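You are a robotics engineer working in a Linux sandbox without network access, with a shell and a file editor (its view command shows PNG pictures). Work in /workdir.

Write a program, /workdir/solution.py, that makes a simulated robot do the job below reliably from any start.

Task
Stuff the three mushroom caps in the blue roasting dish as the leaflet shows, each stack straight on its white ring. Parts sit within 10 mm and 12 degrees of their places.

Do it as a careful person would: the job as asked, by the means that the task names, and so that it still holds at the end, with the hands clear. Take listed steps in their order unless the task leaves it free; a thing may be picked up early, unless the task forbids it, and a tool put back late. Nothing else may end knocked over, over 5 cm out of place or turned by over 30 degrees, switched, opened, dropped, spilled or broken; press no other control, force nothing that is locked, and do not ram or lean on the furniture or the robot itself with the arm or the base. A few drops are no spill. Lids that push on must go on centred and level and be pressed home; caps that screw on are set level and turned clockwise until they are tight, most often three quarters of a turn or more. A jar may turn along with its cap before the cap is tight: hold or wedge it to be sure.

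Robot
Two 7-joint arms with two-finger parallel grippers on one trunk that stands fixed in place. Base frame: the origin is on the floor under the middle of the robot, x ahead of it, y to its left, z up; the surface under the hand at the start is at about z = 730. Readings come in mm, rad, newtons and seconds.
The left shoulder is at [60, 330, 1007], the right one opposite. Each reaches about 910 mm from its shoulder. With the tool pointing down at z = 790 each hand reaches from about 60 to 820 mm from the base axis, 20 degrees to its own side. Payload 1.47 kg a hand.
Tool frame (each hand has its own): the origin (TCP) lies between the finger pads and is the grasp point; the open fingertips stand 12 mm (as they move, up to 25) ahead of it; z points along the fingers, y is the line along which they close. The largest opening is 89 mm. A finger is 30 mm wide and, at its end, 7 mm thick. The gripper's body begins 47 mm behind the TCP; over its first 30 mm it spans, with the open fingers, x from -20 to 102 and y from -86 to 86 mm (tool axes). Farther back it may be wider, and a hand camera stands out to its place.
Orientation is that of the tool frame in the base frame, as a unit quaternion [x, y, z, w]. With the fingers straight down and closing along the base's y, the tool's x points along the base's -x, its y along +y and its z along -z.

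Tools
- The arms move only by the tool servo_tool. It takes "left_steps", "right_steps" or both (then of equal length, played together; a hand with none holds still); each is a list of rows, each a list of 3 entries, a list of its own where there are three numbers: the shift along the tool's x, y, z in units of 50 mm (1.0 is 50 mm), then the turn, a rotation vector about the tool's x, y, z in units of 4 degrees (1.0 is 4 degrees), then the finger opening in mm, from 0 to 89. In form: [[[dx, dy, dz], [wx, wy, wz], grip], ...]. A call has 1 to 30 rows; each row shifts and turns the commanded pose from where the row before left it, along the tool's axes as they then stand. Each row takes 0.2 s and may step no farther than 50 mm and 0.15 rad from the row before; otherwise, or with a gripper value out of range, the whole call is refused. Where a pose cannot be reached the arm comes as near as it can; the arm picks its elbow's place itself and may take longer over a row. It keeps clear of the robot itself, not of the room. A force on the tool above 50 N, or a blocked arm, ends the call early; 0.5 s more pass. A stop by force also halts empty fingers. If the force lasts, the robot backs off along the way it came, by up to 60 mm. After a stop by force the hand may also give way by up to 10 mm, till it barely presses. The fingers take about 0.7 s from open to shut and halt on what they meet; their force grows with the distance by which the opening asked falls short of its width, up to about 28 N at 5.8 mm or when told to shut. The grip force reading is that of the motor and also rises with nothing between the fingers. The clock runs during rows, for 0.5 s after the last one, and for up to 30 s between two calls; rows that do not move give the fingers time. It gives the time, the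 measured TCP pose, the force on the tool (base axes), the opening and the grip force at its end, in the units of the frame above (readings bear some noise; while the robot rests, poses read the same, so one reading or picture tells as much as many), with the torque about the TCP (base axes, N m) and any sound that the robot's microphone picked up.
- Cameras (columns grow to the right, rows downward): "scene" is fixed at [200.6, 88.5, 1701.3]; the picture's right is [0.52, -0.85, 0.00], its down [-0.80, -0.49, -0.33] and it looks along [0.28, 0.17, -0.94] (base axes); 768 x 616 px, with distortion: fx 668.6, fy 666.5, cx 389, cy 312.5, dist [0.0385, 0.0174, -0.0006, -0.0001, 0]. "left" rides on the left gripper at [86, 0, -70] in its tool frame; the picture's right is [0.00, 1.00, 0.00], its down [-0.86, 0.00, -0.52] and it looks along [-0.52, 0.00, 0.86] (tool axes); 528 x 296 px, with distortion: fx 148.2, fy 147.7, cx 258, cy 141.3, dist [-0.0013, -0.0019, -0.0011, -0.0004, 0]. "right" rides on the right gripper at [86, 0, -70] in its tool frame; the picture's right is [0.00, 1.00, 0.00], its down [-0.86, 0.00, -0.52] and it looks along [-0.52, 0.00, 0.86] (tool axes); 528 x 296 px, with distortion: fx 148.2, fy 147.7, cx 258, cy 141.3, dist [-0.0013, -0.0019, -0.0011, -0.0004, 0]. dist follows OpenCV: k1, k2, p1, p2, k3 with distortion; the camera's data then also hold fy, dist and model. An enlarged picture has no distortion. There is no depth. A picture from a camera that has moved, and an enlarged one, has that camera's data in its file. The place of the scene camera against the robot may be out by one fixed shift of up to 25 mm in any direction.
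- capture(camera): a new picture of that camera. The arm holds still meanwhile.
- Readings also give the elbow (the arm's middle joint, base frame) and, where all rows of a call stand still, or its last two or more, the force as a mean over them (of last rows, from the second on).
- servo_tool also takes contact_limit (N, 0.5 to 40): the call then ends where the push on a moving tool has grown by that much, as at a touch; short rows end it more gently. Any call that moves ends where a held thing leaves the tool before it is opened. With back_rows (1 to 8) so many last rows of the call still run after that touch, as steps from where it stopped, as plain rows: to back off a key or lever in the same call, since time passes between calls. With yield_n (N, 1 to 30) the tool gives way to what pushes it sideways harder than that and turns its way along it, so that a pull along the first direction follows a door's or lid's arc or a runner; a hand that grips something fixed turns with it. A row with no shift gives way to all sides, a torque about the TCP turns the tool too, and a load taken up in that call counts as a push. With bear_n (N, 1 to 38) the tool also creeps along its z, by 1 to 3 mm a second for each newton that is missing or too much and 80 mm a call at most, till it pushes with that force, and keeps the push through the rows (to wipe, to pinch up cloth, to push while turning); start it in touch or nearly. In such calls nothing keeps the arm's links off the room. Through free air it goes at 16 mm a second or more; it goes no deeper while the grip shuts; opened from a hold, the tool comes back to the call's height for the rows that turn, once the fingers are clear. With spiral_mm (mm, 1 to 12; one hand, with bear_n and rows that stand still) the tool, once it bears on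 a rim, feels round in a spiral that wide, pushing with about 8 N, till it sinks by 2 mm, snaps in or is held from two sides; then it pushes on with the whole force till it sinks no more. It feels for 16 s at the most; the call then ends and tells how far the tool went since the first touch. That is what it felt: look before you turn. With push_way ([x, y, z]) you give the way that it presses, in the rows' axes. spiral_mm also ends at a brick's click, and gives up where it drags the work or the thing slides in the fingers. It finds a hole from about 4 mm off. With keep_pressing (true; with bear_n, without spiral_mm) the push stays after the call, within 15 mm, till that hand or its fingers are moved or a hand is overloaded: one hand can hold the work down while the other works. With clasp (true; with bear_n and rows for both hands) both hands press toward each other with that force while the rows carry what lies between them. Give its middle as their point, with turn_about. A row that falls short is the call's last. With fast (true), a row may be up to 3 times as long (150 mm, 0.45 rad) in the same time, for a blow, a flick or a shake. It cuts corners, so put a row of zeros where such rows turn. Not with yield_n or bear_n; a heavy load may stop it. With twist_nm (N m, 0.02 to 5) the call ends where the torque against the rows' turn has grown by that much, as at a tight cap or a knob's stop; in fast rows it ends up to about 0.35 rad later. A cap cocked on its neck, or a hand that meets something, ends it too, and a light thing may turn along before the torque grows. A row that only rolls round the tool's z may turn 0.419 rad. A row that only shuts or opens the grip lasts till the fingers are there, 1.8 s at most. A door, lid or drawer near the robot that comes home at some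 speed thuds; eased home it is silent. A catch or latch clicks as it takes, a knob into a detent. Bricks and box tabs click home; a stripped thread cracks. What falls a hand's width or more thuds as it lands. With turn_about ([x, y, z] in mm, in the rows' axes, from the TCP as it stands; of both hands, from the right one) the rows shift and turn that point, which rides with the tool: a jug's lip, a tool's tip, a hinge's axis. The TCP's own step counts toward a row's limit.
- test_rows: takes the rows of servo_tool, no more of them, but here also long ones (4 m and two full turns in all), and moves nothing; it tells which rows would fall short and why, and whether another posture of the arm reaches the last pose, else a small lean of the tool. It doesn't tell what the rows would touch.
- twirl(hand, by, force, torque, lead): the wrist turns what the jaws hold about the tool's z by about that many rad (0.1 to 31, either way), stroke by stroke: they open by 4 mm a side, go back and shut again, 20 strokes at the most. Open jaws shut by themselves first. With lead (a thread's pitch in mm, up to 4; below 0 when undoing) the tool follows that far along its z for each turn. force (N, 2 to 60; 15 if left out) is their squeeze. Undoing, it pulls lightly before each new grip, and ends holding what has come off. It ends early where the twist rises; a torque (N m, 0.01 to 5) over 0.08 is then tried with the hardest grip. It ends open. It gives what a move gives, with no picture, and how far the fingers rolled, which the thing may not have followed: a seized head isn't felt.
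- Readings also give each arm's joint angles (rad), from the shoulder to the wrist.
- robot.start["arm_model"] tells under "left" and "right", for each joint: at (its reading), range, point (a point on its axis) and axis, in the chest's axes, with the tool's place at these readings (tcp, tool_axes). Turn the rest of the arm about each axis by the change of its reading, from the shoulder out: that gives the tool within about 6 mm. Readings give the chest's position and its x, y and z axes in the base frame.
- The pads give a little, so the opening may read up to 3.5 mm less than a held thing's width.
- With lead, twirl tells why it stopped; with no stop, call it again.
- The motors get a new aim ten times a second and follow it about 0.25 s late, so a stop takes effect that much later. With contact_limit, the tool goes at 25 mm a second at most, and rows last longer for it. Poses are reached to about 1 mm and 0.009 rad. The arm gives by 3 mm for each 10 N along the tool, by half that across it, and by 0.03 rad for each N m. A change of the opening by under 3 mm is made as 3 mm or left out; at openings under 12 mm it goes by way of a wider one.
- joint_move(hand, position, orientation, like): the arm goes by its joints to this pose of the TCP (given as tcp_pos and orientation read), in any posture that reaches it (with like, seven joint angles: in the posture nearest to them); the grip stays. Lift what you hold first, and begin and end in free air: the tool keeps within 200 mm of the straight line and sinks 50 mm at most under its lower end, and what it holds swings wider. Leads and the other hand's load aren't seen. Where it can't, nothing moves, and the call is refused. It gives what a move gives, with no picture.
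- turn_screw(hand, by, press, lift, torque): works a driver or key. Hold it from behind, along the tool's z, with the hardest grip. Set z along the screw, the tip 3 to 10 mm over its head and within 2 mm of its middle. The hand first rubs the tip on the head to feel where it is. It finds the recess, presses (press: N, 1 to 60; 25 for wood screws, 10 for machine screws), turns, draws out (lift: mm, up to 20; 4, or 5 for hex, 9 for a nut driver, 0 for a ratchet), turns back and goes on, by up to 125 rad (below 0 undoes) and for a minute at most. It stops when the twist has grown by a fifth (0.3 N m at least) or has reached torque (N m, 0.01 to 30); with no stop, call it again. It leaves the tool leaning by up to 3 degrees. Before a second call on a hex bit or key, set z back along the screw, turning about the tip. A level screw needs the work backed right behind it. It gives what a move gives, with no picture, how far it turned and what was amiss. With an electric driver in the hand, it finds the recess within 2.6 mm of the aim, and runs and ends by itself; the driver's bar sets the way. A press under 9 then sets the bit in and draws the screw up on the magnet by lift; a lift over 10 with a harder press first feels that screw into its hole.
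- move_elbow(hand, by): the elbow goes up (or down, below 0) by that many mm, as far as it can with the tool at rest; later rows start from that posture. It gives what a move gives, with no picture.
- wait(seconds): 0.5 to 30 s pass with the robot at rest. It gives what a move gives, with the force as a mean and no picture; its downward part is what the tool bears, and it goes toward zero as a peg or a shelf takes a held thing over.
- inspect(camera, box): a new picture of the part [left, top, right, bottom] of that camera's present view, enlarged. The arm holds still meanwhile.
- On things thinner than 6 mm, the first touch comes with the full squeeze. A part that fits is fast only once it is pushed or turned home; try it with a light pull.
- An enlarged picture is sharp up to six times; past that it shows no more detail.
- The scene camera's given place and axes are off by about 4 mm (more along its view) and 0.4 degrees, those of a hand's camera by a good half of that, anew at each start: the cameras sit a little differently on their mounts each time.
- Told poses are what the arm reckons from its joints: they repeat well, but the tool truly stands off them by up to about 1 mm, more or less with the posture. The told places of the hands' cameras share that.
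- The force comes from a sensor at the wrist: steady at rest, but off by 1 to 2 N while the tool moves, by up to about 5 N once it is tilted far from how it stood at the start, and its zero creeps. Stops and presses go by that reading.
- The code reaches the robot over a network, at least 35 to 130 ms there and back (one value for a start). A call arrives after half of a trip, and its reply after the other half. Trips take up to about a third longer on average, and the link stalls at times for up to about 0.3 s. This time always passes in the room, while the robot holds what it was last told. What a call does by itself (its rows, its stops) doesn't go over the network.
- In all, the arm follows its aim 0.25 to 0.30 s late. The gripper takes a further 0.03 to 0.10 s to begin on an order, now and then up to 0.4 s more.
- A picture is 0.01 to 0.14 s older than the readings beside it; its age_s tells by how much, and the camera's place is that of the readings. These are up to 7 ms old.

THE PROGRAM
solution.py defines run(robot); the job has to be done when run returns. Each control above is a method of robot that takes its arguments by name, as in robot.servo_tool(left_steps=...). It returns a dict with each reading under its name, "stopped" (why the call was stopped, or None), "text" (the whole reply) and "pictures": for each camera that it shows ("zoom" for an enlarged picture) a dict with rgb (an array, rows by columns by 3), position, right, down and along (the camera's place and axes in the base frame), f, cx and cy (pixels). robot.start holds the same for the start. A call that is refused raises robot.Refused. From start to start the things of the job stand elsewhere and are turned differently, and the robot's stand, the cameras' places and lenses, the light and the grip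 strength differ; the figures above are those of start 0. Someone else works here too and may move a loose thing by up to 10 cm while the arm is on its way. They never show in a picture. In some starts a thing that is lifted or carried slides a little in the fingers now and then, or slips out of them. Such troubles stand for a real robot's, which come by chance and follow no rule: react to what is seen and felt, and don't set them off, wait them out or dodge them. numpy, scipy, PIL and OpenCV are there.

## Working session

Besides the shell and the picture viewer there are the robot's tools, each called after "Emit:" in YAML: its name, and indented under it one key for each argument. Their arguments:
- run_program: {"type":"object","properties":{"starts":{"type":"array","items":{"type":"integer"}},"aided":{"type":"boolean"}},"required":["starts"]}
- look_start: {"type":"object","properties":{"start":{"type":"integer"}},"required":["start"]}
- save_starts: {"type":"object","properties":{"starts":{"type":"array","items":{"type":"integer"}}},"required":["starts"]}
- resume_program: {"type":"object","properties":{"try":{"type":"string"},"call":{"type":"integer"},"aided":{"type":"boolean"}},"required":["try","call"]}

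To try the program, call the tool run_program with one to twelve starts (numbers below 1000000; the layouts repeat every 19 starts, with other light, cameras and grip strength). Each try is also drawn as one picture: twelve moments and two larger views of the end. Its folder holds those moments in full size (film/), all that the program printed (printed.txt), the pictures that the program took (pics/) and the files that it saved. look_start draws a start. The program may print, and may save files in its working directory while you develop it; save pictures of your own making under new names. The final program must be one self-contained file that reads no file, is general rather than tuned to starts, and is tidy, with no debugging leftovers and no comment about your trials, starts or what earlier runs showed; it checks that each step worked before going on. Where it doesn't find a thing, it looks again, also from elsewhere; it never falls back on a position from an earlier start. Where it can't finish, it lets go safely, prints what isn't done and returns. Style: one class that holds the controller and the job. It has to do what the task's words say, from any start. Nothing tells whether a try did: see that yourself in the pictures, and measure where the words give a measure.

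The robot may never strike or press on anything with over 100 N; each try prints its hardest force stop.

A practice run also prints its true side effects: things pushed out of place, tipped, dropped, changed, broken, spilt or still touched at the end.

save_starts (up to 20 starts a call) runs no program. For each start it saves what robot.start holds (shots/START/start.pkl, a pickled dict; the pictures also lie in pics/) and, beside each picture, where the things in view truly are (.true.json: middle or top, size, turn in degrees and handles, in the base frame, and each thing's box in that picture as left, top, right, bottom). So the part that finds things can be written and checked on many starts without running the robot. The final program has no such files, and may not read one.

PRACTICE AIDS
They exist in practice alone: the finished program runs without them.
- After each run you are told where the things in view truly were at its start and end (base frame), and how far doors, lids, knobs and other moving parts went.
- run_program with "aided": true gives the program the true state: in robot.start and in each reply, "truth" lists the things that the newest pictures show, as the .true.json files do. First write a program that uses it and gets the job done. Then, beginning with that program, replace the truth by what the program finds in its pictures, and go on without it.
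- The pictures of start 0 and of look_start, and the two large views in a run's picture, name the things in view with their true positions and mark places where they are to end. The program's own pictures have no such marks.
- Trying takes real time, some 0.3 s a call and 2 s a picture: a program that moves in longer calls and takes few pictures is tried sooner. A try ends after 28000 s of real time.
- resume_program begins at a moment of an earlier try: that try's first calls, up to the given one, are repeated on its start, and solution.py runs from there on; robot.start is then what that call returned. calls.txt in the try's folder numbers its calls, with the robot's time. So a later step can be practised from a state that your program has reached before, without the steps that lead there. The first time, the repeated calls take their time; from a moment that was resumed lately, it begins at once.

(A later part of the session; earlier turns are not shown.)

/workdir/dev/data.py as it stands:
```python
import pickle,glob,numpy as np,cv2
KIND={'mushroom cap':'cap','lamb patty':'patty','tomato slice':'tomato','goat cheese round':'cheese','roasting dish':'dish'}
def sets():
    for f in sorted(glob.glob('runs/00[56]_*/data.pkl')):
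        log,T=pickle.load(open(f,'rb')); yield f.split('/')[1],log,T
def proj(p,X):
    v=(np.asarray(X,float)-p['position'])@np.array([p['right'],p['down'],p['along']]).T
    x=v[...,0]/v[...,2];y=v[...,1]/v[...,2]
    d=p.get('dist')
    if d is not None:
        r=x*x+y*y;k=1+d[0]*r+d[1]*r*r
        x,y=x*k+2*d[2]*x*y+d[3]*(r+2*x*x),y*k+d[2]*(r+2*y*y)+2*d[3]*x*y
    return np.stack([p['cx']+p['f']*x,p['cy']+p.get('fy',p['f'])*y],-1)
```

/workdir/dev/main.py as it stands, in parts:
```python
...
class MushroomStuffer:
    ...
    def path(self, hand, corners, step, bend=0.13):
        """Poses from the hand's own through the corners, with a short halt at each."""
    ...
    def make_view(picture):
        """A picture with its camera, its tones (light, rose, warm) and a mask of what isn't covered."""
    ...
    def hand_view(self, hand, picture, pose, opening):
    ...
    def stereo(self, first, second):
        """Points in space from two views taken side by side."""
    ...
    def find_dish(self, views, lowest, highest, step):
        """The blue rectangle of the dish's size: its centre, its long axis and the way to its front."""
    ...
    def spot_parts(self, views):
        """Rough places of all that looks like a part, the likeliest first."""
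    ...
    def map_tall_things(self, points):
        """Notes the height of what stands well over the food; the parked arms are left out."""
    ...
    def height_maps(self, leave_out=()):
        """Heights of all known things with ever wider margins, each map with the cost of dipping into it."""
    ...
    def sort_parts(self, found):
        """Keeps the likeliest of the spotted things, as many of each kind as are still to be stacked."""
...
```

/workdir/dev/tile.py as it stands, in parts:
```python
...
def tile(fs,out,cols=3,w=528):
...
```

```bash
cd /workdir && cat > dev/t7.py <<'EOF'
import sys,time;sys.path.insert(0,'dev')
from data import *; import main as m; from tile import tile
from types import SimpleNamespace as R
from scipy.spatial.transform import Rotation
M=pickle.load(open('dev/mount.pkl','rb')); ims=[]
def make(seed=0):
    st=pickle.load(open(f'shots/{seed}/start.pkl','rb'))
    return m.MushroomStuffer(R(start=st))
if __name__=='__main__':
  for name,log,T in sets():
    j=make()
    for h in m.SIDES: j.mount_errors[h]=M[name,h]
    t=[t for k,t in T.items() if 'dish' in k[0]][0]; D=np.array(t['centre'])
    sc=j.make_view([e for e in log if e['tag']=='scene'][0]['pic']); t0=time.time()
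    r=j.find_dish([sc],(200,-600),(1050,800),5.0); t1=time.time()
    W=[j.hand_view(e['hand'],e['pic'],e['pose'],e['grip'][e['hand']]) for e in log if e['tag']=='survey']
    d=j.find_dish(W,r.centre[:2]-400,r.centre[:2]+400,3.0); j.dish=d; t2=time.time()
    print(name,'scene',(r.centre-D)[:2],round(r.score,2),'hand',(d.centre-D)[:2],round(d.score,2),round(np.degrees(np.arctan2(d.along[1],d.along[0]))-180-t['yaw']),'%.1f %.1f'%(t1-t0,t2-t1))
    F=j.spot_parts(W); s=''
    for p in F:
        k,tt=min(((k,tt) for k,tt in T.items() if k[0] in KIND),key=lambda a:np.hypot(*(np.array(a[1]['centre'])-p.centre)[:2]))
        e=np.hypot(*(np.array(tt['centre'])-p.centre)[:2])
        if e<20 and KIND[k[0]]==p.kind: s+=' %s%.2f/%d'%(p.kind[:2],p.score,e)+('r%.2f'%p.redness if p.kind in('patty','tomato') else '')
        elif p.score>0: s+=' [FALSE %s %.2f %s]'%(p.kind,p.score,(p.centre-D)[:2].round())
    print('   ',s,'%.1fs'%(time.time()-t2))
    j.map_tall_things(np.concatenate([j.stereo(W[i],W[i+1]) for i in range(0,8,2)]))
    for sd,i in zip(j.seats,(-1,0,1)): sd.centre=d.centre+i*105*d.along
    j.sort_parts(F)
    H=np.maximum(j.height_maps()[0][0],j.tall_margins[0])
    im=cv2.applyColorMap(((H-725)/250*255).clip(0,255).astype(np.uint8),cv2.COLORMAP_TURBO)[::-1,::-1]
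    ims.append(im[20:500,80:780].copy())
  tile(ims,'/tmp/a.png',3,520)
EOF
python3 dev/t7.py
```

```text
005_start10 scene [11.  3.] 0.77 hand [-8. -1.] 0.73 1 0.3 0.6
     to1.00/3r0.76 to1.00/3r0.82 ch0.95/1 ch0.93/1 pa0.91/3r0.48 ch0.91/3 pa0.90/14r0.47 pa0.89/2r0.47 to0.86/5r0.76 ca0.81/6 ca0.80/5 ca0.78/4 [FALSE patty 0.46 [258.  25.]] [FALSE patty 0.40 [ 84. 351.]] [FALSE patty 0.38 [ 84. 281.]] [FALSE patty 0.32 [  2. 373.]] [FALSE patty 0.28 [ 78. 451.]] [FALSE patty 0.28 [ 14. 285.]] [FALSE patty 0.27 [  4. 445.]] [FALSE cap 0.27 [ 186. -137.]] [FALSE patty 0.26 [256. 205.]] [FALSE cheese 0.25 [-126.   95.]] [FALSE patty 0.24 [142. 377.]] [FALSE cheese 0.24 [-140. -183.]] [FALSE cheese 0.22 [ 206. -153.]] [FALSE cheese 0.22 [-136.  -51.]] [FALSE cheese 0.21 [16. -1.]] [FALSE cheese 0.11 [-286. -369.]] [FALSE cap 0.10 [-270. -385.]] 3.4s
005_start26 scene [ 14. -10.] 0.78 hand [-5. -2.] 0.73 1 0.3 0.6
     to0.99/2r0.84 to0.98/2r1.01 ch0.95/3 ch0.94/3 pa0.92/1r0.51 pa0.91/5r0.50 to0.89/5r0.80 ch0.80/3 ca0.77/5 ca0.76/5 ca0.76/3 pa0.71/5r0.44 [FALSE cap 0.48 [249. -36.]] [FALSE patty 0.39 [ 35. 410.]] [FALSE patty 0.39 [-35. 346.]] [FALSE patty 0.38 [-37. 412.]] [FALSE patty 0.33 [191. -32.]] [FALSE patty 0.33 [ 39. 328.]] [FALSE patty 0.32 [239.  18.]] [FALSE patty 0.29 [117. 408.]] [FALSE cheese 0.25 [-175.  172.]] [FALSE cap 0.25 [ 125. -182.]] [FALSE cheese 0.24 [ 119. -196.]] [FALSE patty 0.23 [121. 322.]] [FALSE patty 0.22 [261.  92.]] [FALSE cheese 0.22 [-153. -128.]] [FALSE patty 0.22 [217. 152.]] [FALSE cap 0.21 [125. -94.]] [FALSE cheese 0.21 [  5. 104.]] [FALSE patty 0.17 [ 261. -424.]] [FALSE cap 0.14 [-303. -352.]] [FALSE cheese 0.11 [-317. -336.]] [FALSE cheese 0.06 [-181. -452.]] [FALSE patty 0.05 [-275. -470.]] 3.2s
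006_start1 scene [5. 3.] 0.8 hand [-5. -4.] 0.72 1 0.3 0.5
     to1.00/3r0.87 to0.99/1r0.83 ch0.95/3 pa0.93/6r0.51 to0.92/7r0.74 ch0.86/3 pa0.85/3r0.49 ch0.82/2 pa0.80/7r0.49 ca0.78/6 ca0.76/7 ca0.75/5 [FALSE patty 0.41 [ 51. 296.]] [FALSE cap 0.40 [257.  46.]] [FALSE patty 0.37 [ 45. 462.]] [FALSE patty 0.36 [ 49. 364.]] [FALSE patty 0.34 [-21. 390.]] [FALSE cap 0.34 [ 129. -114.]] [FALSE patty 0.32 [213.  52.]] [FALSE patty 0.31 [-21. 298.]] [FALSE patty 0.28 [217. 230.]] [FALSE patty 0.28 [241.  92.]] [FALSE cheese 0.28 [-149.  114.]] [FALSE patty 0.28 [261. 140.]] [FALSE cheese 0.24 [-175. -174.]] [FALSE patty 0.24 [-21. 462.]] [FALSE cheese 0.23 [-157.  -30.]] [FALSE cap 0.23 [131. -76.]] [FALSE patty 0.22 [123. 354.]] [FALSE cheese 0.22 [ 153. -132.]] [FALSE patty 0.21 [177. 214.]] [FALSE patty 0.20 [113. 306.]] [FALSE cap 0.11 [-299. -378.]] [FALSE cheese 0.07 [-313. -362.]] 3.3s
006_start19 scene [ 2. -3.] 0.73 hand [-5. -4.] 0.59 1 0.2 0.4
     to0.99/2r0.92 to0.97/1r1.09 ch0.93/2 to0.89/9r0.74 pa0.88/4r0.54 ch0.87/1 ca0.81/5 ca0.80/6 pa0.80/4r0.54 ca0.73/7 ch0.71/2 pa0.63/2r0.55 [FALSE patty 0.43 [ 57. 294.]] [FALSE patty 0.40 [ -9. 376.]] [FALSE patty 0.39 [ 55. 462.]] [FALSE cheese 0.38 [-155.  140.]] [FALSE patty 0.36 [ 55. 352.]] [FALSE cap 0.36 [259. -26.]] [FALSE patty 0.36 [213. -16.]] [FALSE patty 0.36 [245.  26.]] [FALSE patty 0.34 [-11. 296.]] [FALSE cheese 0.32 [-167.  -18.]] [FALSE cap 0.28 [137. -90.]] [FALSE patty 0.28 [-19. 462.]] [FALSE patty 0.27 [225. 158.]] [FALSE cap 0.26 [ 139. -172.]] [FALSE patty 0.25 [119. 308.]] [FALSE patty 0.24 [127. 354.]] [FALSE patty 0.23 [183. 148.]] [FALSE cheese 0.20 [13.  0.]] [FALSE cap 0.13 [-293. -380.]] [FALSE cheese 0.10 [-307. -362.]] [FALSE patty 0.05 [135. 450.]] 3.5s
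006_start21 scene [ 6. -6.] 0.65 hand [-7. -4.] 0.64 0 0.3 0.5
     to0.99/3r0.84 to0.99/1r0.84 ch0.92/2 pa0.90/3r0.45 ch0.90/2 ch0.90/2 pa0.89/11r0.44 to0.87/5r0.78 pa0.85/2r0.45 ca0.83/4 ca0.82/4 ca0.80/4 [FALSE patty 0.41 [ 59. 438.]] [FALSE cap 0.40 [257. -24.]] [FALSE patty 0.38 [ 63. 348.]] [FALSE patty 0.38 [ 67. 276.]] [FALSE patty 0.34 [-15. 368.]] [FALSE patty 0.33 [-11. 436.]] [FALSE patty 0.31 [251.  32.]] [FALSE patty 0.31 [225.  -6.]] [FALSE patty 0.29 [ -1. 276.]] [FALSE patty 0.28 [-11. 314.]] [FALSE cheese 0.26 [-151.   56.]] [FALSE cheese 0.24 [ 145. -188.]] [FALSE patty 0.23 [141. 366.]] [FALSE cheese 0.23 [-151. -190.]] [FALSE patty 0.23 [231. 168.]] [FALSE cap 0.21 [-263. -160.]] [FALSE cheese 0.20 [-173.  -64.]] [FALSE cap 0.09 [-283. -396.]] [FALSE cheese 0.07 [-299. -378.]] [FALSE cheese 0.03 [237. 410.]] 3.0s
006_start23 scene [-1. -1.] 0.86 hand [-2. -2.] 0.74 0 0.4 0.6
     to1.00/0r0.83 to0.99/2r0.79 ch0.94/3 ch0.93/3 to0.88/7r0.70 pa0.85/8r0.50 pa0.85/3r0.47 ch0.80/3 ca0.79/2 ca0.78/4 ca0.78/5 pa0.74/5r0.46 [FALSE patty 0.39 [-28. 414.]] [FALSE patty 0.38 [ 50. 410.]] [FALSE patty 0.36 [ 54. 328.]] [FALSE patty 0.33 [190.  -2.]] [FALSE cap 0.32 [ 108. -166.]] [FALSE cap 0.30 [104. -80.]] [FALSE patty 0.30 [-14. 326.]] [FALSE patty 0.28 [214.  38.]] [FALSE cheese 0.26 [-126.  156.]] [FALSE patty 0.25 [136. 414.]] [FALSE patty 0.25 [136. 326.]] [FALSE patty 0.24 [188. 170.]] [FALSE cheese 0.23 [-144. -144.]] [FALSE cheese 0.22 [-154.  -10.]] [FALSE cap 0.22 [ 104. -116.]] [FALSE cheese 0.22 [ 118. -178.]] [FALSE cheese 0.21 [8. 6.]] [FALSE cheese 0.15 [-172. -452.]] [FALSE patty 0.15 [ 264. -428.]] [FALSE cap 0.14 [-294. -354.]] [FALSE cheese 0.12 [-308. -338.]] [FALSE cap 0.12 [ 262. -360.]] [FALSE patty 0.09 [-236. -470.]] 3.6s
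006_start27 scene [ 19. -15.] 0.75 hand [-6. -4.] 0.71 0 0.3 0.6
     to0.99/2r0.80 to0.99/1r0.81 pa0.93/2r0.48 ch0.92/3 to0.92/10r0.68 ch0.92/3 pa0.90/4r0.51 ch0.88/3 pa0.87/7r0.49 ca0.81/3 ca0.81/4 ca0.80/3 [FALSE patty 0.44 [ 48. 462.]] [FALSE patty 0.42 [ 54. 298.]] [FALSE patty 0.36 [-30. 388.]] [FALSE patty 0.32 [-16. 300.]] [FALSE patty 0.31 [ 50. 370.]] [FALSE cap 0.31 [ 126. -248.]] [FALSE patty 0.31 [256. -36.]] [FALSE patty 0.25 [218. -74.]] [FALSE cap 0.25 [-274. -138.]] [FALSE patty 0.24 [116. 314.]] [FALSE patty 0.23 [128. 388.]] [FALSE cheese 0.23 [-154.  140.]] [FALSE cheese 0.23 [ 122. -262.]] [FALSE cheese 0.23 [-164. -162.]] [FALSE cheese 0.22 [-158.    0.]] [FALSE cap 0.21 [ 130. -164.]] [FALSE patty 0.19 [-18. 462.]] [FALSE cap 0.13 [-294. -376.]] [FALSE cheese 0.09 [-310. -360.]] [FALSE patty 0.08 [138. 444.]] 3.8s
006_start3 scene [-1.  6.] 0.78 hand [-8. -4.] 0.61 1 0.2 0.4
     to0.99/4r0.88 to0.99/4r0.85 to0.93/5r0.86 pa0.91/5r0.50 ch0.91/1 pa0.90/4r0.53 pa0.77/5r0.47 ca0.76/5 ca0.73/5 ca0.70/5 ch0.65/5 ch0.57/7 [FALSE patty 0.46 [ 60. 302.]] [FALSE patty 0.44 [ 56. 462.]] [FALSE patty 0.41 [-18. 392.]] [FALSE patty 0.40 [234.  38.]] [FALSE patty 0.39 [ 60. 372.]] [FALSE patty 0.39 [254.  76.]] [FALSE patty 0.35 [ -4. 306.]] [FALSE patty 0.32 [-18. 462.]] [FALSE cap 0.32 [ 198. -134.]] [FALSE patty 0.27 [176. 214.]] [FALSE patty 0.26 [130. 318.]] [FALSE patty 0.25 [134. 370.]] [FALSE cheese 0.23 [-158.   82.]] [FALSE cheese 0.23 [-164. -166.]] [FALSE cap 0.15 [-286. -372.]] 3.4s
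006_start5 scene [-3.  4.] 0.78 hand [-7. -3.] 0.65 1 0.3 0.5
     to1.00/3r0.81 to0.99/2r0.77 to0.96/2r0.99 ch0.95/2 ch0.95/2 ch0.93/2 ca0.79/5 pa0.79/5r0.47 ca0.79/5 ca0.78/5 pa0.76/5r0.46 pa0.72/5r0.44 [FALSE patty 0.42 [ 61. 305.]] [FALSE patty 0.42 [ 53. 463.]] [FALSE cap 0.37 [257. -55.]] [FALSE patty 0.37 [ -5. 381.]] [FALSE patty 0.36 [259. -11.]] [FALSE patty 0.31 [ 61. 373.]] [FALSE patty 0.30 [ -5. 301.]] [FALSE cheese 0.27 [-147.  129.]] [FALSE cheese 0.25 [ 101. -211.]] [FALSE patty 0.25 [193. -43.]] [FALSE cheese 0.24 [-161. -167.]] [FALSE cheese 0.24 [13. -3.]] [FALSE cheese 0.24 [ 167. -225.]] [FALSE patty 0.23 [-23. 463.]] [FALSE patty 0.23 [123. 319.]] [FALSE cap 0.23 [ 103. -197.]] [FALSE cheese 0.22 [ 17. 103.]] [FALSE cheese 0.21 [-161.  -13.]] [FALSE cap 0.21 [ 119. -123.]] [FALSE cap 0.21 [-267. -135.]] [FALSE cap 0.16 [-287. -373.]] [FALSE cheese 0.12 [-303. -357.]] 3.5s
006_start6 scene [11. 11.] 0.7 hand [-5. -5.] 0.67 0 0.3 0.5
     to0.99/3r0.81 to0.99/2r0.80 pa0.92/5r0.50 to0.87/11r0.70 ch0.86/2 pa0.83/5r0.46 pa0.83/5r0.46 ch0.78/3 ca0.78/5 ca0.77/4 ch0.77/2 ca0.76/2 [FALSE patty 0.46 [ 59. 461.]] [FALSE patty 0.43 [ 63. 301.]] [FALSE patty 0.43 [ -9. 393.]] [FALSE cap 0.34 [ 163. -283.]] [FALSE patty 0.33 [ 59. 385.]] [FALSE patty 0.32 [ -1. 305.]] [FALSE patty 0.31 [251. -71.]] [FALSE patty 0.30 [-17. 461.]] [FALSE patty 0.30 [ 215. -113.]] [FALSE patty 0.27 [151. 391.]] [FALSE cheese 0.25 [ 179. -301.]] [FALSE cheese 0.25 [-151.   83.]] [FALSE patty 0.23 [141. 305.]] [FALSE cap 0.22 [-263. -133.]] [FALSE patty 0.22 [197.  31.]] [FALSE cheese 0.22 [-137. -167.]] [FALSE cheese 0.21 [-151.  -41.]] [FALSE cap 0.12 [-283. -373.]] [FALSE cheese 0.08 [-299. -357.]] 3.1s
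006_start9 scene [9. 3.] 0.72 hand [-7. -4.] 0.63 0 0.3 0.6
     to1.00/2r0.99 to1.00/4r1.01 to0.97/2r1.13 ch0.91/2 ch0.88/2 pa0.76/7r0.63 pa0.73/3r0.58 ch0.70/3 ca0.69/5 ca0.66/8 ca0.64/6 pa0.46/5r0.60 [FALSE patty 0.38 [ 67. 400.]] [FALSE patty 0.37 [ 59. 306.]] [FALSE patty 0.36 [  15. -268.]] [FALSE patty 0.35 [259.   2.]] [FALSE patty 0.34 [ 71. 254.]] [FALSE patty 0.33 [  3. 400.]] [FALSE patty 0.28 [ -5. 328.]] [FALSE patty 0.26 [ -7. 226.]] [FALSE cap 0.26 [ 145. -188.]] [FALSE cap 0.25 [247. -48.]] [FALSE patty 0.25 [211. -34.]] [FALSE cap 0.25 [ 147. -120.]] [FALSE patty 0.25 [ -1. 260.]] [FALSE patty 0.23 [147. 320.]] [FALSE patty 0.22 [231. 112.]] [FALSE patty 0.21 [259. 174.]] [FALSE cheese 0.21 [-151.   60.]] [FALSE cheese 0.21 [ 15. 106.]] [FALSE cheese 0.20 [13.  0.]] [FALSE cap 0.11 [-281. -408.]] 3.2s
```

```bash
cd /workdir; ls; ls dev; wc -l dev/main.py; sed -n 1,420p dev/main.py
```

```text
dev
mont.py
pics
runs
shots
solution.py
start0
base.py
col.py
data.py
main.py
mount.pkl
show.py
t1.py
t2.py
t3.py
t4.py
t5.py
t6.py
t7.py
tile.py
vis.py
925 dev/main.py
"""Stuffs three mushroom caps: a cap, a patty, a tomato slice and a cheese round on each white ring.

Lengths are in mm, in the base frame. A pose is a pair of the TCP's position and the tool's axes.
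"""
from itertools import permutations, product
from types import SimpleNamespace as Record

import cv2
import numpy as np
from scipy.spatial.transform import Rotation

TABLE = 730.0
UP = np.array([0.0, 0.0, 1.0])
DOWN = np.diag([-1.0, 1.0, -1.0])
SIDES = {"left": 1.0, "right": -1.0}
SHOULDER = np.array([60.0, 330.0, 1007.0])
PARKING = np.array([250.0, 570.0, 1020.0])
WIDE_OPEN = 89
HOVER = 42.0
HOPELESS = 100.0
YAWS = np.radians(np.arange(0, 360, 10))
DISH = Record(length=335.0, width=125.0, floor=TABLE + 5, rim=TABLE + 22, spacing=105.0)
MAP = Record(origin=np.array([50.0, -850.0]), cell=2.0, shape=(550, 850))
LAYERS = ("cap", "patty", "tomato", "cheese")

# rounding and circles give the edges that a picture shows, weights and own how they are scored,
# and sure the least score of a true match. base is the part's foot over the dish's floor in a stack.
# The fingertips end bite below the part's middle. openings: to come down, to hold, to let go.
PARTS = {
    "ring": Record(radius=38.0, height=4.0, rounding=0.0, circles=[(38.0, 2.0), (29.0, -2.0)],
                   weights=(1.0, 0.0, 1.0), own=0.0, sure=0.42, base=0.0),
    "cap": Record(radius=48.0, height=31.0, rounding=0.0, circles=[(38.8, 9.5)],
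                  weights=(1.0, 1.0, 1.0), own=0.3, sure=0.48, base=0.0, bite=-3.5, openings=(34, 9, 26)),
    "patty": Record(radius=28.0, height=19.0, rounding=5.0, circles=[],
                    weights=(0.7, 1.0, 0.7), own=0.3, sure=0.42, base=14.0, bite=4.0, openings=(70, 56, 61)),
    "tomato": Record(radius=25.0, height=13.2, rounding=1.0, circles=[],
                     weights=(0.3, 1.0, 0.5), own=0.5, sure=0.6, base=32.4, bite=4.0, openings=(64, 48, 58)),
    "cheese": Record(radius=19.9, height=16.0, rounding=2.0, circles=[(19.9, 7.0)],
                     weights=(0.7, 0.5, 1.5), own=0.3, sure=0.5, base=45.0, bite=5.0, openings=(53, 37, 48)),
}


def unit(vectors):
    return vectors / np.maximum(np.linalg.norm(vectors, axis=-1, keepdims=True), 1e-9)


def apart(first, second):
    """Distance as seen from above."""
    return np.linalg.norm((first - second)[..., :2], axis=-1)


def angle(first, second):
    return np.degrees(np.arccos(np.clip(first @ second, -1, 1)))


def soft(value, width):
    return 0.5 + 0.5 * np.tanh(value / width)


def turn(vector):
    return Rotation.from_rotvec(vector).as_matrix()


def swing(source, target):
    """Rotation vector of the shortest turn from one direction to another."""
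    return unit(np.cross(source, target)) * np.radians(angle(source, target))


def tip_reach(opening):
    """How far the fingertips stand ahead of the TCP."""
    return np.sqrt(54.0 ** 2 - (opening / 2 - 9) ** 2) - 28.7


def circle(centre, normal, radius, count=24):
    steps = np.arange(count) * 2 * np.pi / count
    return centre + radius * np.c_[np.cos(steps), np.sin(steps), np.zeros(count)] @ turn(swing(UP, normal)).T


def rims(part):
    """Points round the foot and the top of a part."""
    shape = PARTS[part.kind]
    return np.concatenate([circle(part.centre + end * shape.height / 2 * part.normal, part.normal, shape.radius)
                           for end in (-1, 1)])


class MushroomStuffer:
    def __init__(self, robot):
        self.robot = robot
        self.readings = dict(robot.start)
        self.opening = dict.fromkeys(SIDES, WIDE_OPEN)
        self.mounts = {hand: self.told_mount(hand) for hand in SIDES}
        self.mount_errors = {hand: np.zeros(3) for hand in SIDES}
        self.hand = None
        self.held = None
        self.dish = None
        self.seats = [Record(centre=None, stack=[]) for _ in range(3)]
        self.loose = []
        self.mistaken = []
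        self.tall = np.zeros(MAP.shape, np.float32)
        self.surveys = 0

    # ------------------------------------------------------------------ moving

    def call(self, control, **arguments):
        reply = getattr(self.robot, control)(**arguments)
        self.readings.update(reply)
        return reply

    def pose(self, hand):
        return (np.array(self.readings[f"{hand}_tcp_pos"], float),
                Rotation.from_quat(self.readings[f"{hand}_orientation"]).as_matrix())

    @staticmethod
    def heading(hand, axes):
        """The tool's yaw, unwrapped to the range that the wrist turns through, and its lean."""
        lean = swing(-UP, axes[:, 2])
        upright = turn(-lean) @ axes @ DOWN
        lowest = np.radians(-55)
        mirrored = SIDES[hand] * np.arctan2(upright[1, 0], upright[0, 0])
        return SIDES[hand] * ((mirrored - lowest) % (2 * np.pi) + lowest), lean

    def path(self, hand, corners, step, bend=0.13):
        """Poses from the hand's own through the corners, with a short halt at each."""
        poses, (position, axes) = [], self.pose(hand)
        for goal, goal_axes in corners:
            (yaw, lean), (goal_yaw, goal_lean) = self.heading(hand, axes), self.heading(hand, goal_axes)
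            count = max(np.linalg.norm(goal - position) / step,
                        (abs(goal_yaw - yaw) + np.linalg.norm(goal_lean - lean)) / bend)
            if count > 0.02:
                poses += poses[-1:]
                for share in np.linspace(0, 1, int(np.ceil(count)) + 1)[1:]:
                    poses.append((position + share * (goal - position),
                                  turn(lean + share * (goal_lean - lean))
                                  @ turn(UP * (yaw + share * (goal_yaw - yaw))) @ DOWN))
                position, axes = goal, goal_axes
        return poses

    def rows(self, hand, poses):
        rows, (position, axes) = [], self.pose(hand)
        for goal, goal_axes in poses:
            twist = Rotation.from_matrix(axes.T @ goal_axes).as_rotvec(degrees=True)
            rows.append([((goal - position) @ axes / 50).tolist(), (twist / 4).tolist(), self.opening[hand]])
            position, axes = goal, goal_axes
        return rows

    def move(self, hand, corners, step=40.0, **options):
        """Goes through the corners and tells whether the hand got to the last."""
        rows = self.rows(hand, self.path(hand, corners, step))
        for first in range(0, len(rows), 30):
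            if self.call("servo_tool", **{f"{hand}_steps": rows[first:first + 30]}, **options)["stopped"]:
                return False
        position, axes = self.pose(hand)
        goal, goal_axes = corners[-1]
        return np.linalg.norm(position - goal) < 10 and np.abs(axes - goal_axes).max() < 0.06

    def reachable(self, hand, corners):
        rows = self.rows(hand, self.path(hand, corners, step=400.0, bend=1.0))
        return not rows or "would fall short" not in self.robot.test_rows(**{f"{hand}_steps": rows})["text"]

    def set_jaws(self, hand, opening):
        self.opening[hand] = opening
        self.call("servo_tool", **{f"{hand}_steps": [[[0, 0, 0], [0, 0, 0], opening]]})

    def travel(self, hand, goal, then=()):
        """Goes to the goal by the lowest way that clears everything, if the poses after it are in reach too."""
        start, maps = self.pose(hand), self.height_maps()
        points = self.hand_points(self.opening[hand])
        if self.held:
            points = np.r_[points, rims(self.held)]
        ways = []
        for height in np.arange(min(start[0][2], goal[0][2]), max(start[0][2], goal[0][2], TABLE + 240) + 1, 10.0):
            corners = [(np.r_[p[:2], max(p[2], height)], axes) for p, axes in (start, goal)] + [goal]
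            positions, axes = (np.array(a) for a in zip(goal, *self.path(hand, corners, step=20.0)))
            crowding = self.crowding(maps, points, positions, axes)
            ways.append((crowding.max() + crowding.sum() / 4 + height / 150, corners))
        for _, corners in sorted(ways, key=lambda way: way[0])[:3]:
            if self.reachable(hand, corners + list(then)):
                return self.move(hand, corners, step=22.0 if self.held else 45.0)
        return False

    def park(self, hand):
        position, axes = self.pose(hand)
        goal = PARKING * [1, SIDES[hand], 1], turn(UP * SIDES[hand] * np.pi / 2) @ DOWN
        if np.linalg.norm(position - goal[0]) > 15:
            drawn_in = np.r_[min(position[0], 420.0), position[1], max(position[2], TABLE + 240)]
            if not self.travel(hand, (drawn_in, turn(UP * self.heading(hand, axes)[0]) @ DOWN)):
                self.move(hand, [(position + 60 * UP, axes), (drawn_in, axes)])
            self.opening[hand] = WIDE_OPEN
            self.move(hand, [goal], step=48.0)

    def use(self, hand):
        """One hand works at a time; the other waits at the side."""
        if self.hand not in (None, hand):
            self.park(self.hand)
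        self.hand = hand

    # ---------------------------------------------------------------- pictures

    def told_mount(self, hand):
        """The hand camera with its place and axes in the tool frame."""
        position, axes = self.pose(hand)
        mount = self.make_view(self.robot.start["pictures"][hand])
        mount.position, mount.axes = (mount.position - position) @ axes, mount.axes @ axes
        return mount

    @staticmethod
    def project(view, points):
        local = (np.asarray(points) - view.position) @ view.axes.T
        depth = np.maximum(local[..., 2], 1.0)
        x, y = local[..., 0] / depth, local[..., 1] / depth
        spread = np.minimum(x * x + y * y, 5.0)
        gain = 1 + view.dist[0] * spread + view.dist[1] * spread ** 2
        return np.stack([view.cx + view.fx * x * gain, view.cy + view.fy * y * gain], -1)

    def sample(self, view, image, points):
        return cv2.remap(image, self.project(view, points).astype(np.float32), None, cv2.INTER_LINEAR)

    @staticmethod
    def make_view(picture):
        """A picture with its camera, its tones (light, rose, warm) and a mask of what isn't covered."""
        red, green, blue = np.log(picture["rgb"].astype(np.float32) + 10).transpose(2, 0, 1)
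        return Record(position=np.array(picture["position"], float), rgb=picture["rgb"],
                      axes=np.array([picture[key] for key in ("right", "down", "along")], float),
                      fx=picture["f"], fy=picture.get("fy", picture["f"]), cx=picture["cx"], cy=picture["cy"],
                      dist=picture.get("dist", (0.0, 0.0)), clear=np.ones(red.shape, np.float32),
                      tone=np.dstack([(red + green + blue) / 3, red + blue - 2 * green, red - blue]))

    def cover(self, view, points):
        """Masks what lies behind these points of the tool frame."""
        pixels = self.project(view, view.pose[0] + np.array(points) @ view.pose[1].T)
        cv2.fillConvexPoly(view.clear, cv2.convexHull(pixels.astype(np.int32)), 0)

    def hand_view(self, hand, picture, pose, opening):
        view = self.make_view(picture)
        view.pose, view.opening = pose, opening
        view.position = view.position + pose[1] @ self.mount_errors[hand]
        gap, tip = opening / 2, tip_reach(opening)
        self.cover(view, list(product((-20, 32), (-62, 62), (-46, -56))))
        pad = [(gap - 1, tip + 1), (gap + 9, tip + 1), (gap - 1, tip - 50), (gap + 19, tip - 32)]
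        link = [(gap - 3, tip - 50), (gap + 22, tip - 34), (85, -50), (20, -50)]
        for side, profile in product((-1, 1), (pad, link)):
            self.cover(view, [(x, side * y, z) for x in (-17, 17) for y, z in profile])
        return view

    def snap(self, hand, point=None, radius=0.0):
        """A view from the hand: the whole picture, or enlarged round a point."""
        if point is None:
            picture = self.call("capture", camera=hand)["pictures"][hand]
        else:
            mount, (position, axes) = self.mounts[hand], self.pose(hand)
            local = (point - position) @ axes
            size = np.array(mount.rgb.shape[1::-1])
            depth = max((local - mount.position) @ mount.axes[2], 50.0)
            middle = np.clip(self.project(mount, local), 10, size - 10)
            half = mount.fx * radius / depth * size / size[1]
            box = np.r_[np.maximum(middle - half, 0), np.minimum(middle + half, size)]
            picture = self.call("inspect", camera=hand, box=box.astype(int).tolist())["pictures"]["zoom"]
        return self.hand_view(hand, picture, self.pose(hand), self.readings[f"{hand}_grip_width"])

    def mount_error(self, view):
        """How far the camera sits off the view's place (tool axes), from the edges of the open fingers."""
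        gap, tip = view.opening / 2 + 0.75, tip_reach(view.opening)
        edges = [((15, gap + 2.5, tip), (15, gap + 6, tip), (0.5, 0, 0.5)),
                 ((10, gap, tip - 0.8), (-11, gap, tip - 0.8), (0, -1, 0)),
                 ((15, gap + 7, tip - 3), (15, gap + 7, tip - 15), (0, 1, 0)),
                 ((-15, gap, tip - 5), (-15, gap, tip - 20), (0, -1, 0))]
        points = np.concatenate([np.linspace(first, last, 8) for first, last, _ in edges])
        outward = np.repeat([out for _, _, out in edges], 8, axis=0)
        position, axes = view.pose
        points, outward = (np.r_[one, one * [1, -1, 1]] @ axes.T for one in (points, outward))
        cube = np.array(list(product(np.linspace(-1, 1, 13), repeat=3)))
        error = np.zeros(3)
        for span, width in ((9.0, 1.5), (3.0, 0.6), (1.0, 0.4)):
            light = cv2.GaussianBlur(view.rgb.mean(2).astype(np.float32), (0, 0), max(0.7, width * view.fx / 160))
            guesses = error + span * cube
            seen = position + points - (guesses @ axes.T)[:, None]
            inner, outer, beyond = (self.sample(view, light, seen + k * outward) for k in (-width, width, 3.0))
            error = guesses[((outer - inner) / (beyond + 30)).clip(-1, 1).mean(1).argmax()]
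        return error

    def stereo(self, first, second):
        """Points in space from two views taken side by side."""
        if (second.position - first.position) @ first.axes[0] < 0:
            first, second = second, first
        baseline = np.linalg.norm(second.position - first.position)
        right = unit(second.position - first.position)
        down = unit(np.cross(first.axes[2], right))
        rows, columns = np.mgrid[-140:110, -330:270]
        rays = (columns[..., None] * right + rows[..., None] * down) / first.fx + np.cross(right, down)
        images, clear = [], []
        for view in (first, second):
            far = view.position + 1000 * rays
            images.append(self.sample(view, view.rgb, far))
            clear.append(self.sample(view, cv2.erode(view.clear, np.ones((5, 5)), borderValue=0), far) > 0.99)
        matcher = cv2.StereoSGBM_create(0, 64, 5, P1=400, P2=2400, disp12MaxDiff=1, uniquenessRatio=12,
                                        speckleWindowSize=40, speckleRange=1)
        shift = matcher.compute(*images) / 16.0
        grey = cv2.GaussianBlur(images[0].mean(2), (0, 0), 1.0)
        texture = cv2.blur(np.abs(cv2.Sobel(grey, -1, 1, 0)) / 8, (5, 5))
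        partner = np.take_along_axis(clear[1], (columns + 330 - shift).astype(int).clip(0, 599), 1)
        good = (shift > 5) & (texture > 1.5) & clear[0] & partner
        points = first.position + rays[good] * (first.fx * baseline / shift[good])[:, None]
        return points[np.linalg.norm(points - first.position, axis=1) > 170]

    # ---------------------------------------------------------- finding things

    @staticmethod
    def likeness(kind, tone):
        """How well a tone matches the colour of a kind of thing, from 0 to 1."""
        light, rose, warm = tone[..., 0], tone[..., 1], tone[..., 2]
        if kind in ("patty", "tomato"):
            return soft(rose - 0.27, 0.1) * soft(warm - 0.2, 0.1)
        if kind == "dish":
            return soft(-0.3 - warm, 0.1) * soft(0.35 - rose, 0.1)
        neutral = soft((0.28 if kind == "cap" else 0.17) - warm, 0.08) * soft(warm + 0.28, 0.08)
        return neutral * soft(0.13 - rose, 0.06) * soft(light - 4.45, 0.25)

    @staticmethod
    def make_grid(lowest, highest, step):
        x, y = np.meshgrid(*[np.arange(a, b, step) for a, b in zip(lowest, highest)], indexing="ij")
        return np.dstack([x, y, np.full_like(x, DISH.rim)])

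    def top_view(self, view, grid):
        """The view's tones on a level grid, where it sees the grid, and how well."""
        sight = view.position - grid
        clear = (self.sample(view, view.clear, grid) > 0.99).astype(np.float32)
        return self.sample(view, view.tone, grid), clear, (300 * sight[..., 2] / (sight ** 2).sum(-1)) ** 2

    def find_dish(self, views, lowest, highest, step):
        """The blue rectangle of the dish's size: its centre, its long axis and the way to its front."""
        grid = self.make_grid(lowest, highest, step)
        total = weight = 1e-6
        for view in views:
            tone, clear, worth = self.top_view(view, grid)
            total, weight = total + self.likeness("dish", tone) * clear * worth, weight + clear * worth
        blue = (total / np.maximum(weight, 1e-3)).astype(np.float32)
        half = int(200 / step)
        x, y = step * np.mgrid[-half:half + 1, -half:half + 1]
        best = Record(score=0.3, centre=None)
        for yaw in np.radians(np.arange(0, 180, 2)):
            beyond = np.maximum(abs(x * np.cos(yaw) + y * np.sin(yaw)) - DISH.length / 2,
                                abs(y * np.cos(yaw) - x * np.sin(yaw)) - DISH.width / 2)
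            bands = [(beyond > low) & (beyond <= high) for low, high in ((-100, 0), (-14, 0), (0, 14))]
            kernel = sum(gain * band / band.sum() for gain, band in zip((0.2, 0.8, -1.0), bands))
            score = cv2.filter2D(blue, -1, kernel, borderType=cv2.BORDER_CONSTANT)
            if score.max() > best.score:
                best = Record(score=score.max(), centre=grid[np.unravel_index(score.argmax(), score.shape)],
                              along=np.array([np.cos(yaw), np.sin(yaw), 0.0]),
                              front=np.array([-np.sin(yaw), np.cos(yaw), 0.0]))
        return None if best.centre is None else best

    def disc_scores(self, tone, clear, step):
        """For each grid point, how much it looks like the middle of a red, a white or a hollow round."""
        x, y = step * np.mgrid[-24:25, -24:25]
        radii = np.hypot(x, y)

        def mean(image, inner, outer, sector=True):
            kernel = ((radii >= inner) & (radii <= outer) & sector).astype(np.float32)
            kernel /= kernel.sum()
            seen, total = (cv2.filter2D(a, -1, kernel, borderType=cv2.BORDER_CONSTANT) for a in (clear, image * clear))
            return np.where(seen > 0.6, total / np.maximum(seen, 0.6), np.nan)

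        red, white, pale = (self.likeness(kind, tone) for kind in ("patty", "cheese", "cap"))
        around = [mean(white, 26, 34, sector) for sector in (x > abs(y), -x > abs(y), y > abs(x), -y > abs(x))]
        lip = mean(tone[..., 0], 24, 33) - mean(tone[..., 0], 40, 46)
        return np.array([
            np.minimum(mean(red, 0, 20) + 0.25, mean(red, 18, 26) + 0.1).clip(0, 1) - mean(red, 33, 41),
            np.minimum(mean(white, 0, 10), mean(white, 10, 18)) - (np.mean(around, 0) + np.max(around, 0)) / 2,
            np.minimum(mean(pale, 0, 18), mean(pale, 18, 35)) * np.tanh(2 * lip) - mean(pale, 41, 46) / 2,
            mean((tone[..., 1] + tone[..., 2]) / 2, 0, 22)])

    def spot_parts(self, views):
        """Rough places of all that looks like a part, the likeliest first."""
        step = 2.0
        grid = self.make_grid(self.dish.centre[:2] - [460, 480], self.dish.centre[:2] + [280, 480], step)
        total = weight = 0.0
        for view in views:
            tone, clear, worth = self.top_view(view, grid)
            scores = self.disc_scores(tone, clear, step)
            total, weight = total + np.nan_to_num(scores) * worth, weight + np.isfinite(scores) * worth
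        *scores, redness = (total / np.maximum(weight, 0.1)).astype(np.float32)
        found = []
        for colour, score in zip(("red", "cheese", "cap"), scores):
            for i, j in np.argwhere((score == cv2.dilate(score, np.ones((31, 31)))) & (score > 0.2)):
                kind = colour if colour != "red" else "tomato" if redness[i, j] > 0.66 else "patty"
                remote = max(0.0, apart(grid[i, j], self.dish.centre) - 420) / 300
                found.append(Record(kind=kind, centre=grid[i, j] - UP * PARTS[kind].height / 3, normal=UP,
                                    score=score[i, j] - remote, redness=redness[i, j], shunned=[], misses=0))
        return sorted(found, key=lambda part: -part.score)

    @staticmethod
    def outline(kind, view, centres, normals, count=40):
        """Points on the edges of a round part as the view sees them, and the way outward."""
        shape = PARTS[kind]
        centre, normal = centres[:, None], normals[:, None]
        steps = np.arange(count)[:, None] * 2 * np.pi / count

        def around(axis):
            first = unit(np.cross(axis, view.axes[1] + 0.3 * view.axes[2]))
            return np.cos(steps) * first + np.sin(steps) * np.cross(axis, first)

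        points, outward = [], []
        if shape.rounding:
            sight = centre - view.position
            lean = np.minimum(shape.radius / np.linalg.norm(sight, axis=-1, keepdims=True), 1.0)
            out = around(unit(sight)) * np.sqrt(1 - lean ** 2) - unit(sight) * lean
            rise = (out * normal).sum(-1, keepdims=True)
            points.append(centre + (shape.radius - shape.rounding) * unit(out - rise * normal)
                          + (shape.height / 2 - shape.rounding) * np.sign(rise) * normal + shape.rounding * out)
            outward.append(out)
        for radius, height in shape.circles:
            outward.append(around(normal))
            points.append(centre + radius * outward[-1] + height * normal)
        return np.concatenate(points, 1), np.concatenate(outward, 1)

    def edge_image(self, kind, view, centre, gap):
        depth = max((centre - view.position) @ view.axes[2], 50.0)
        layers = np.dstack([view.tone, self.likeness(kind, view.tone)]).astype(np.float32)
        return cv2.GaussianBlur(layers, (0, 0), max(0.7 * gap * view.fx / depth, 0.7))
```

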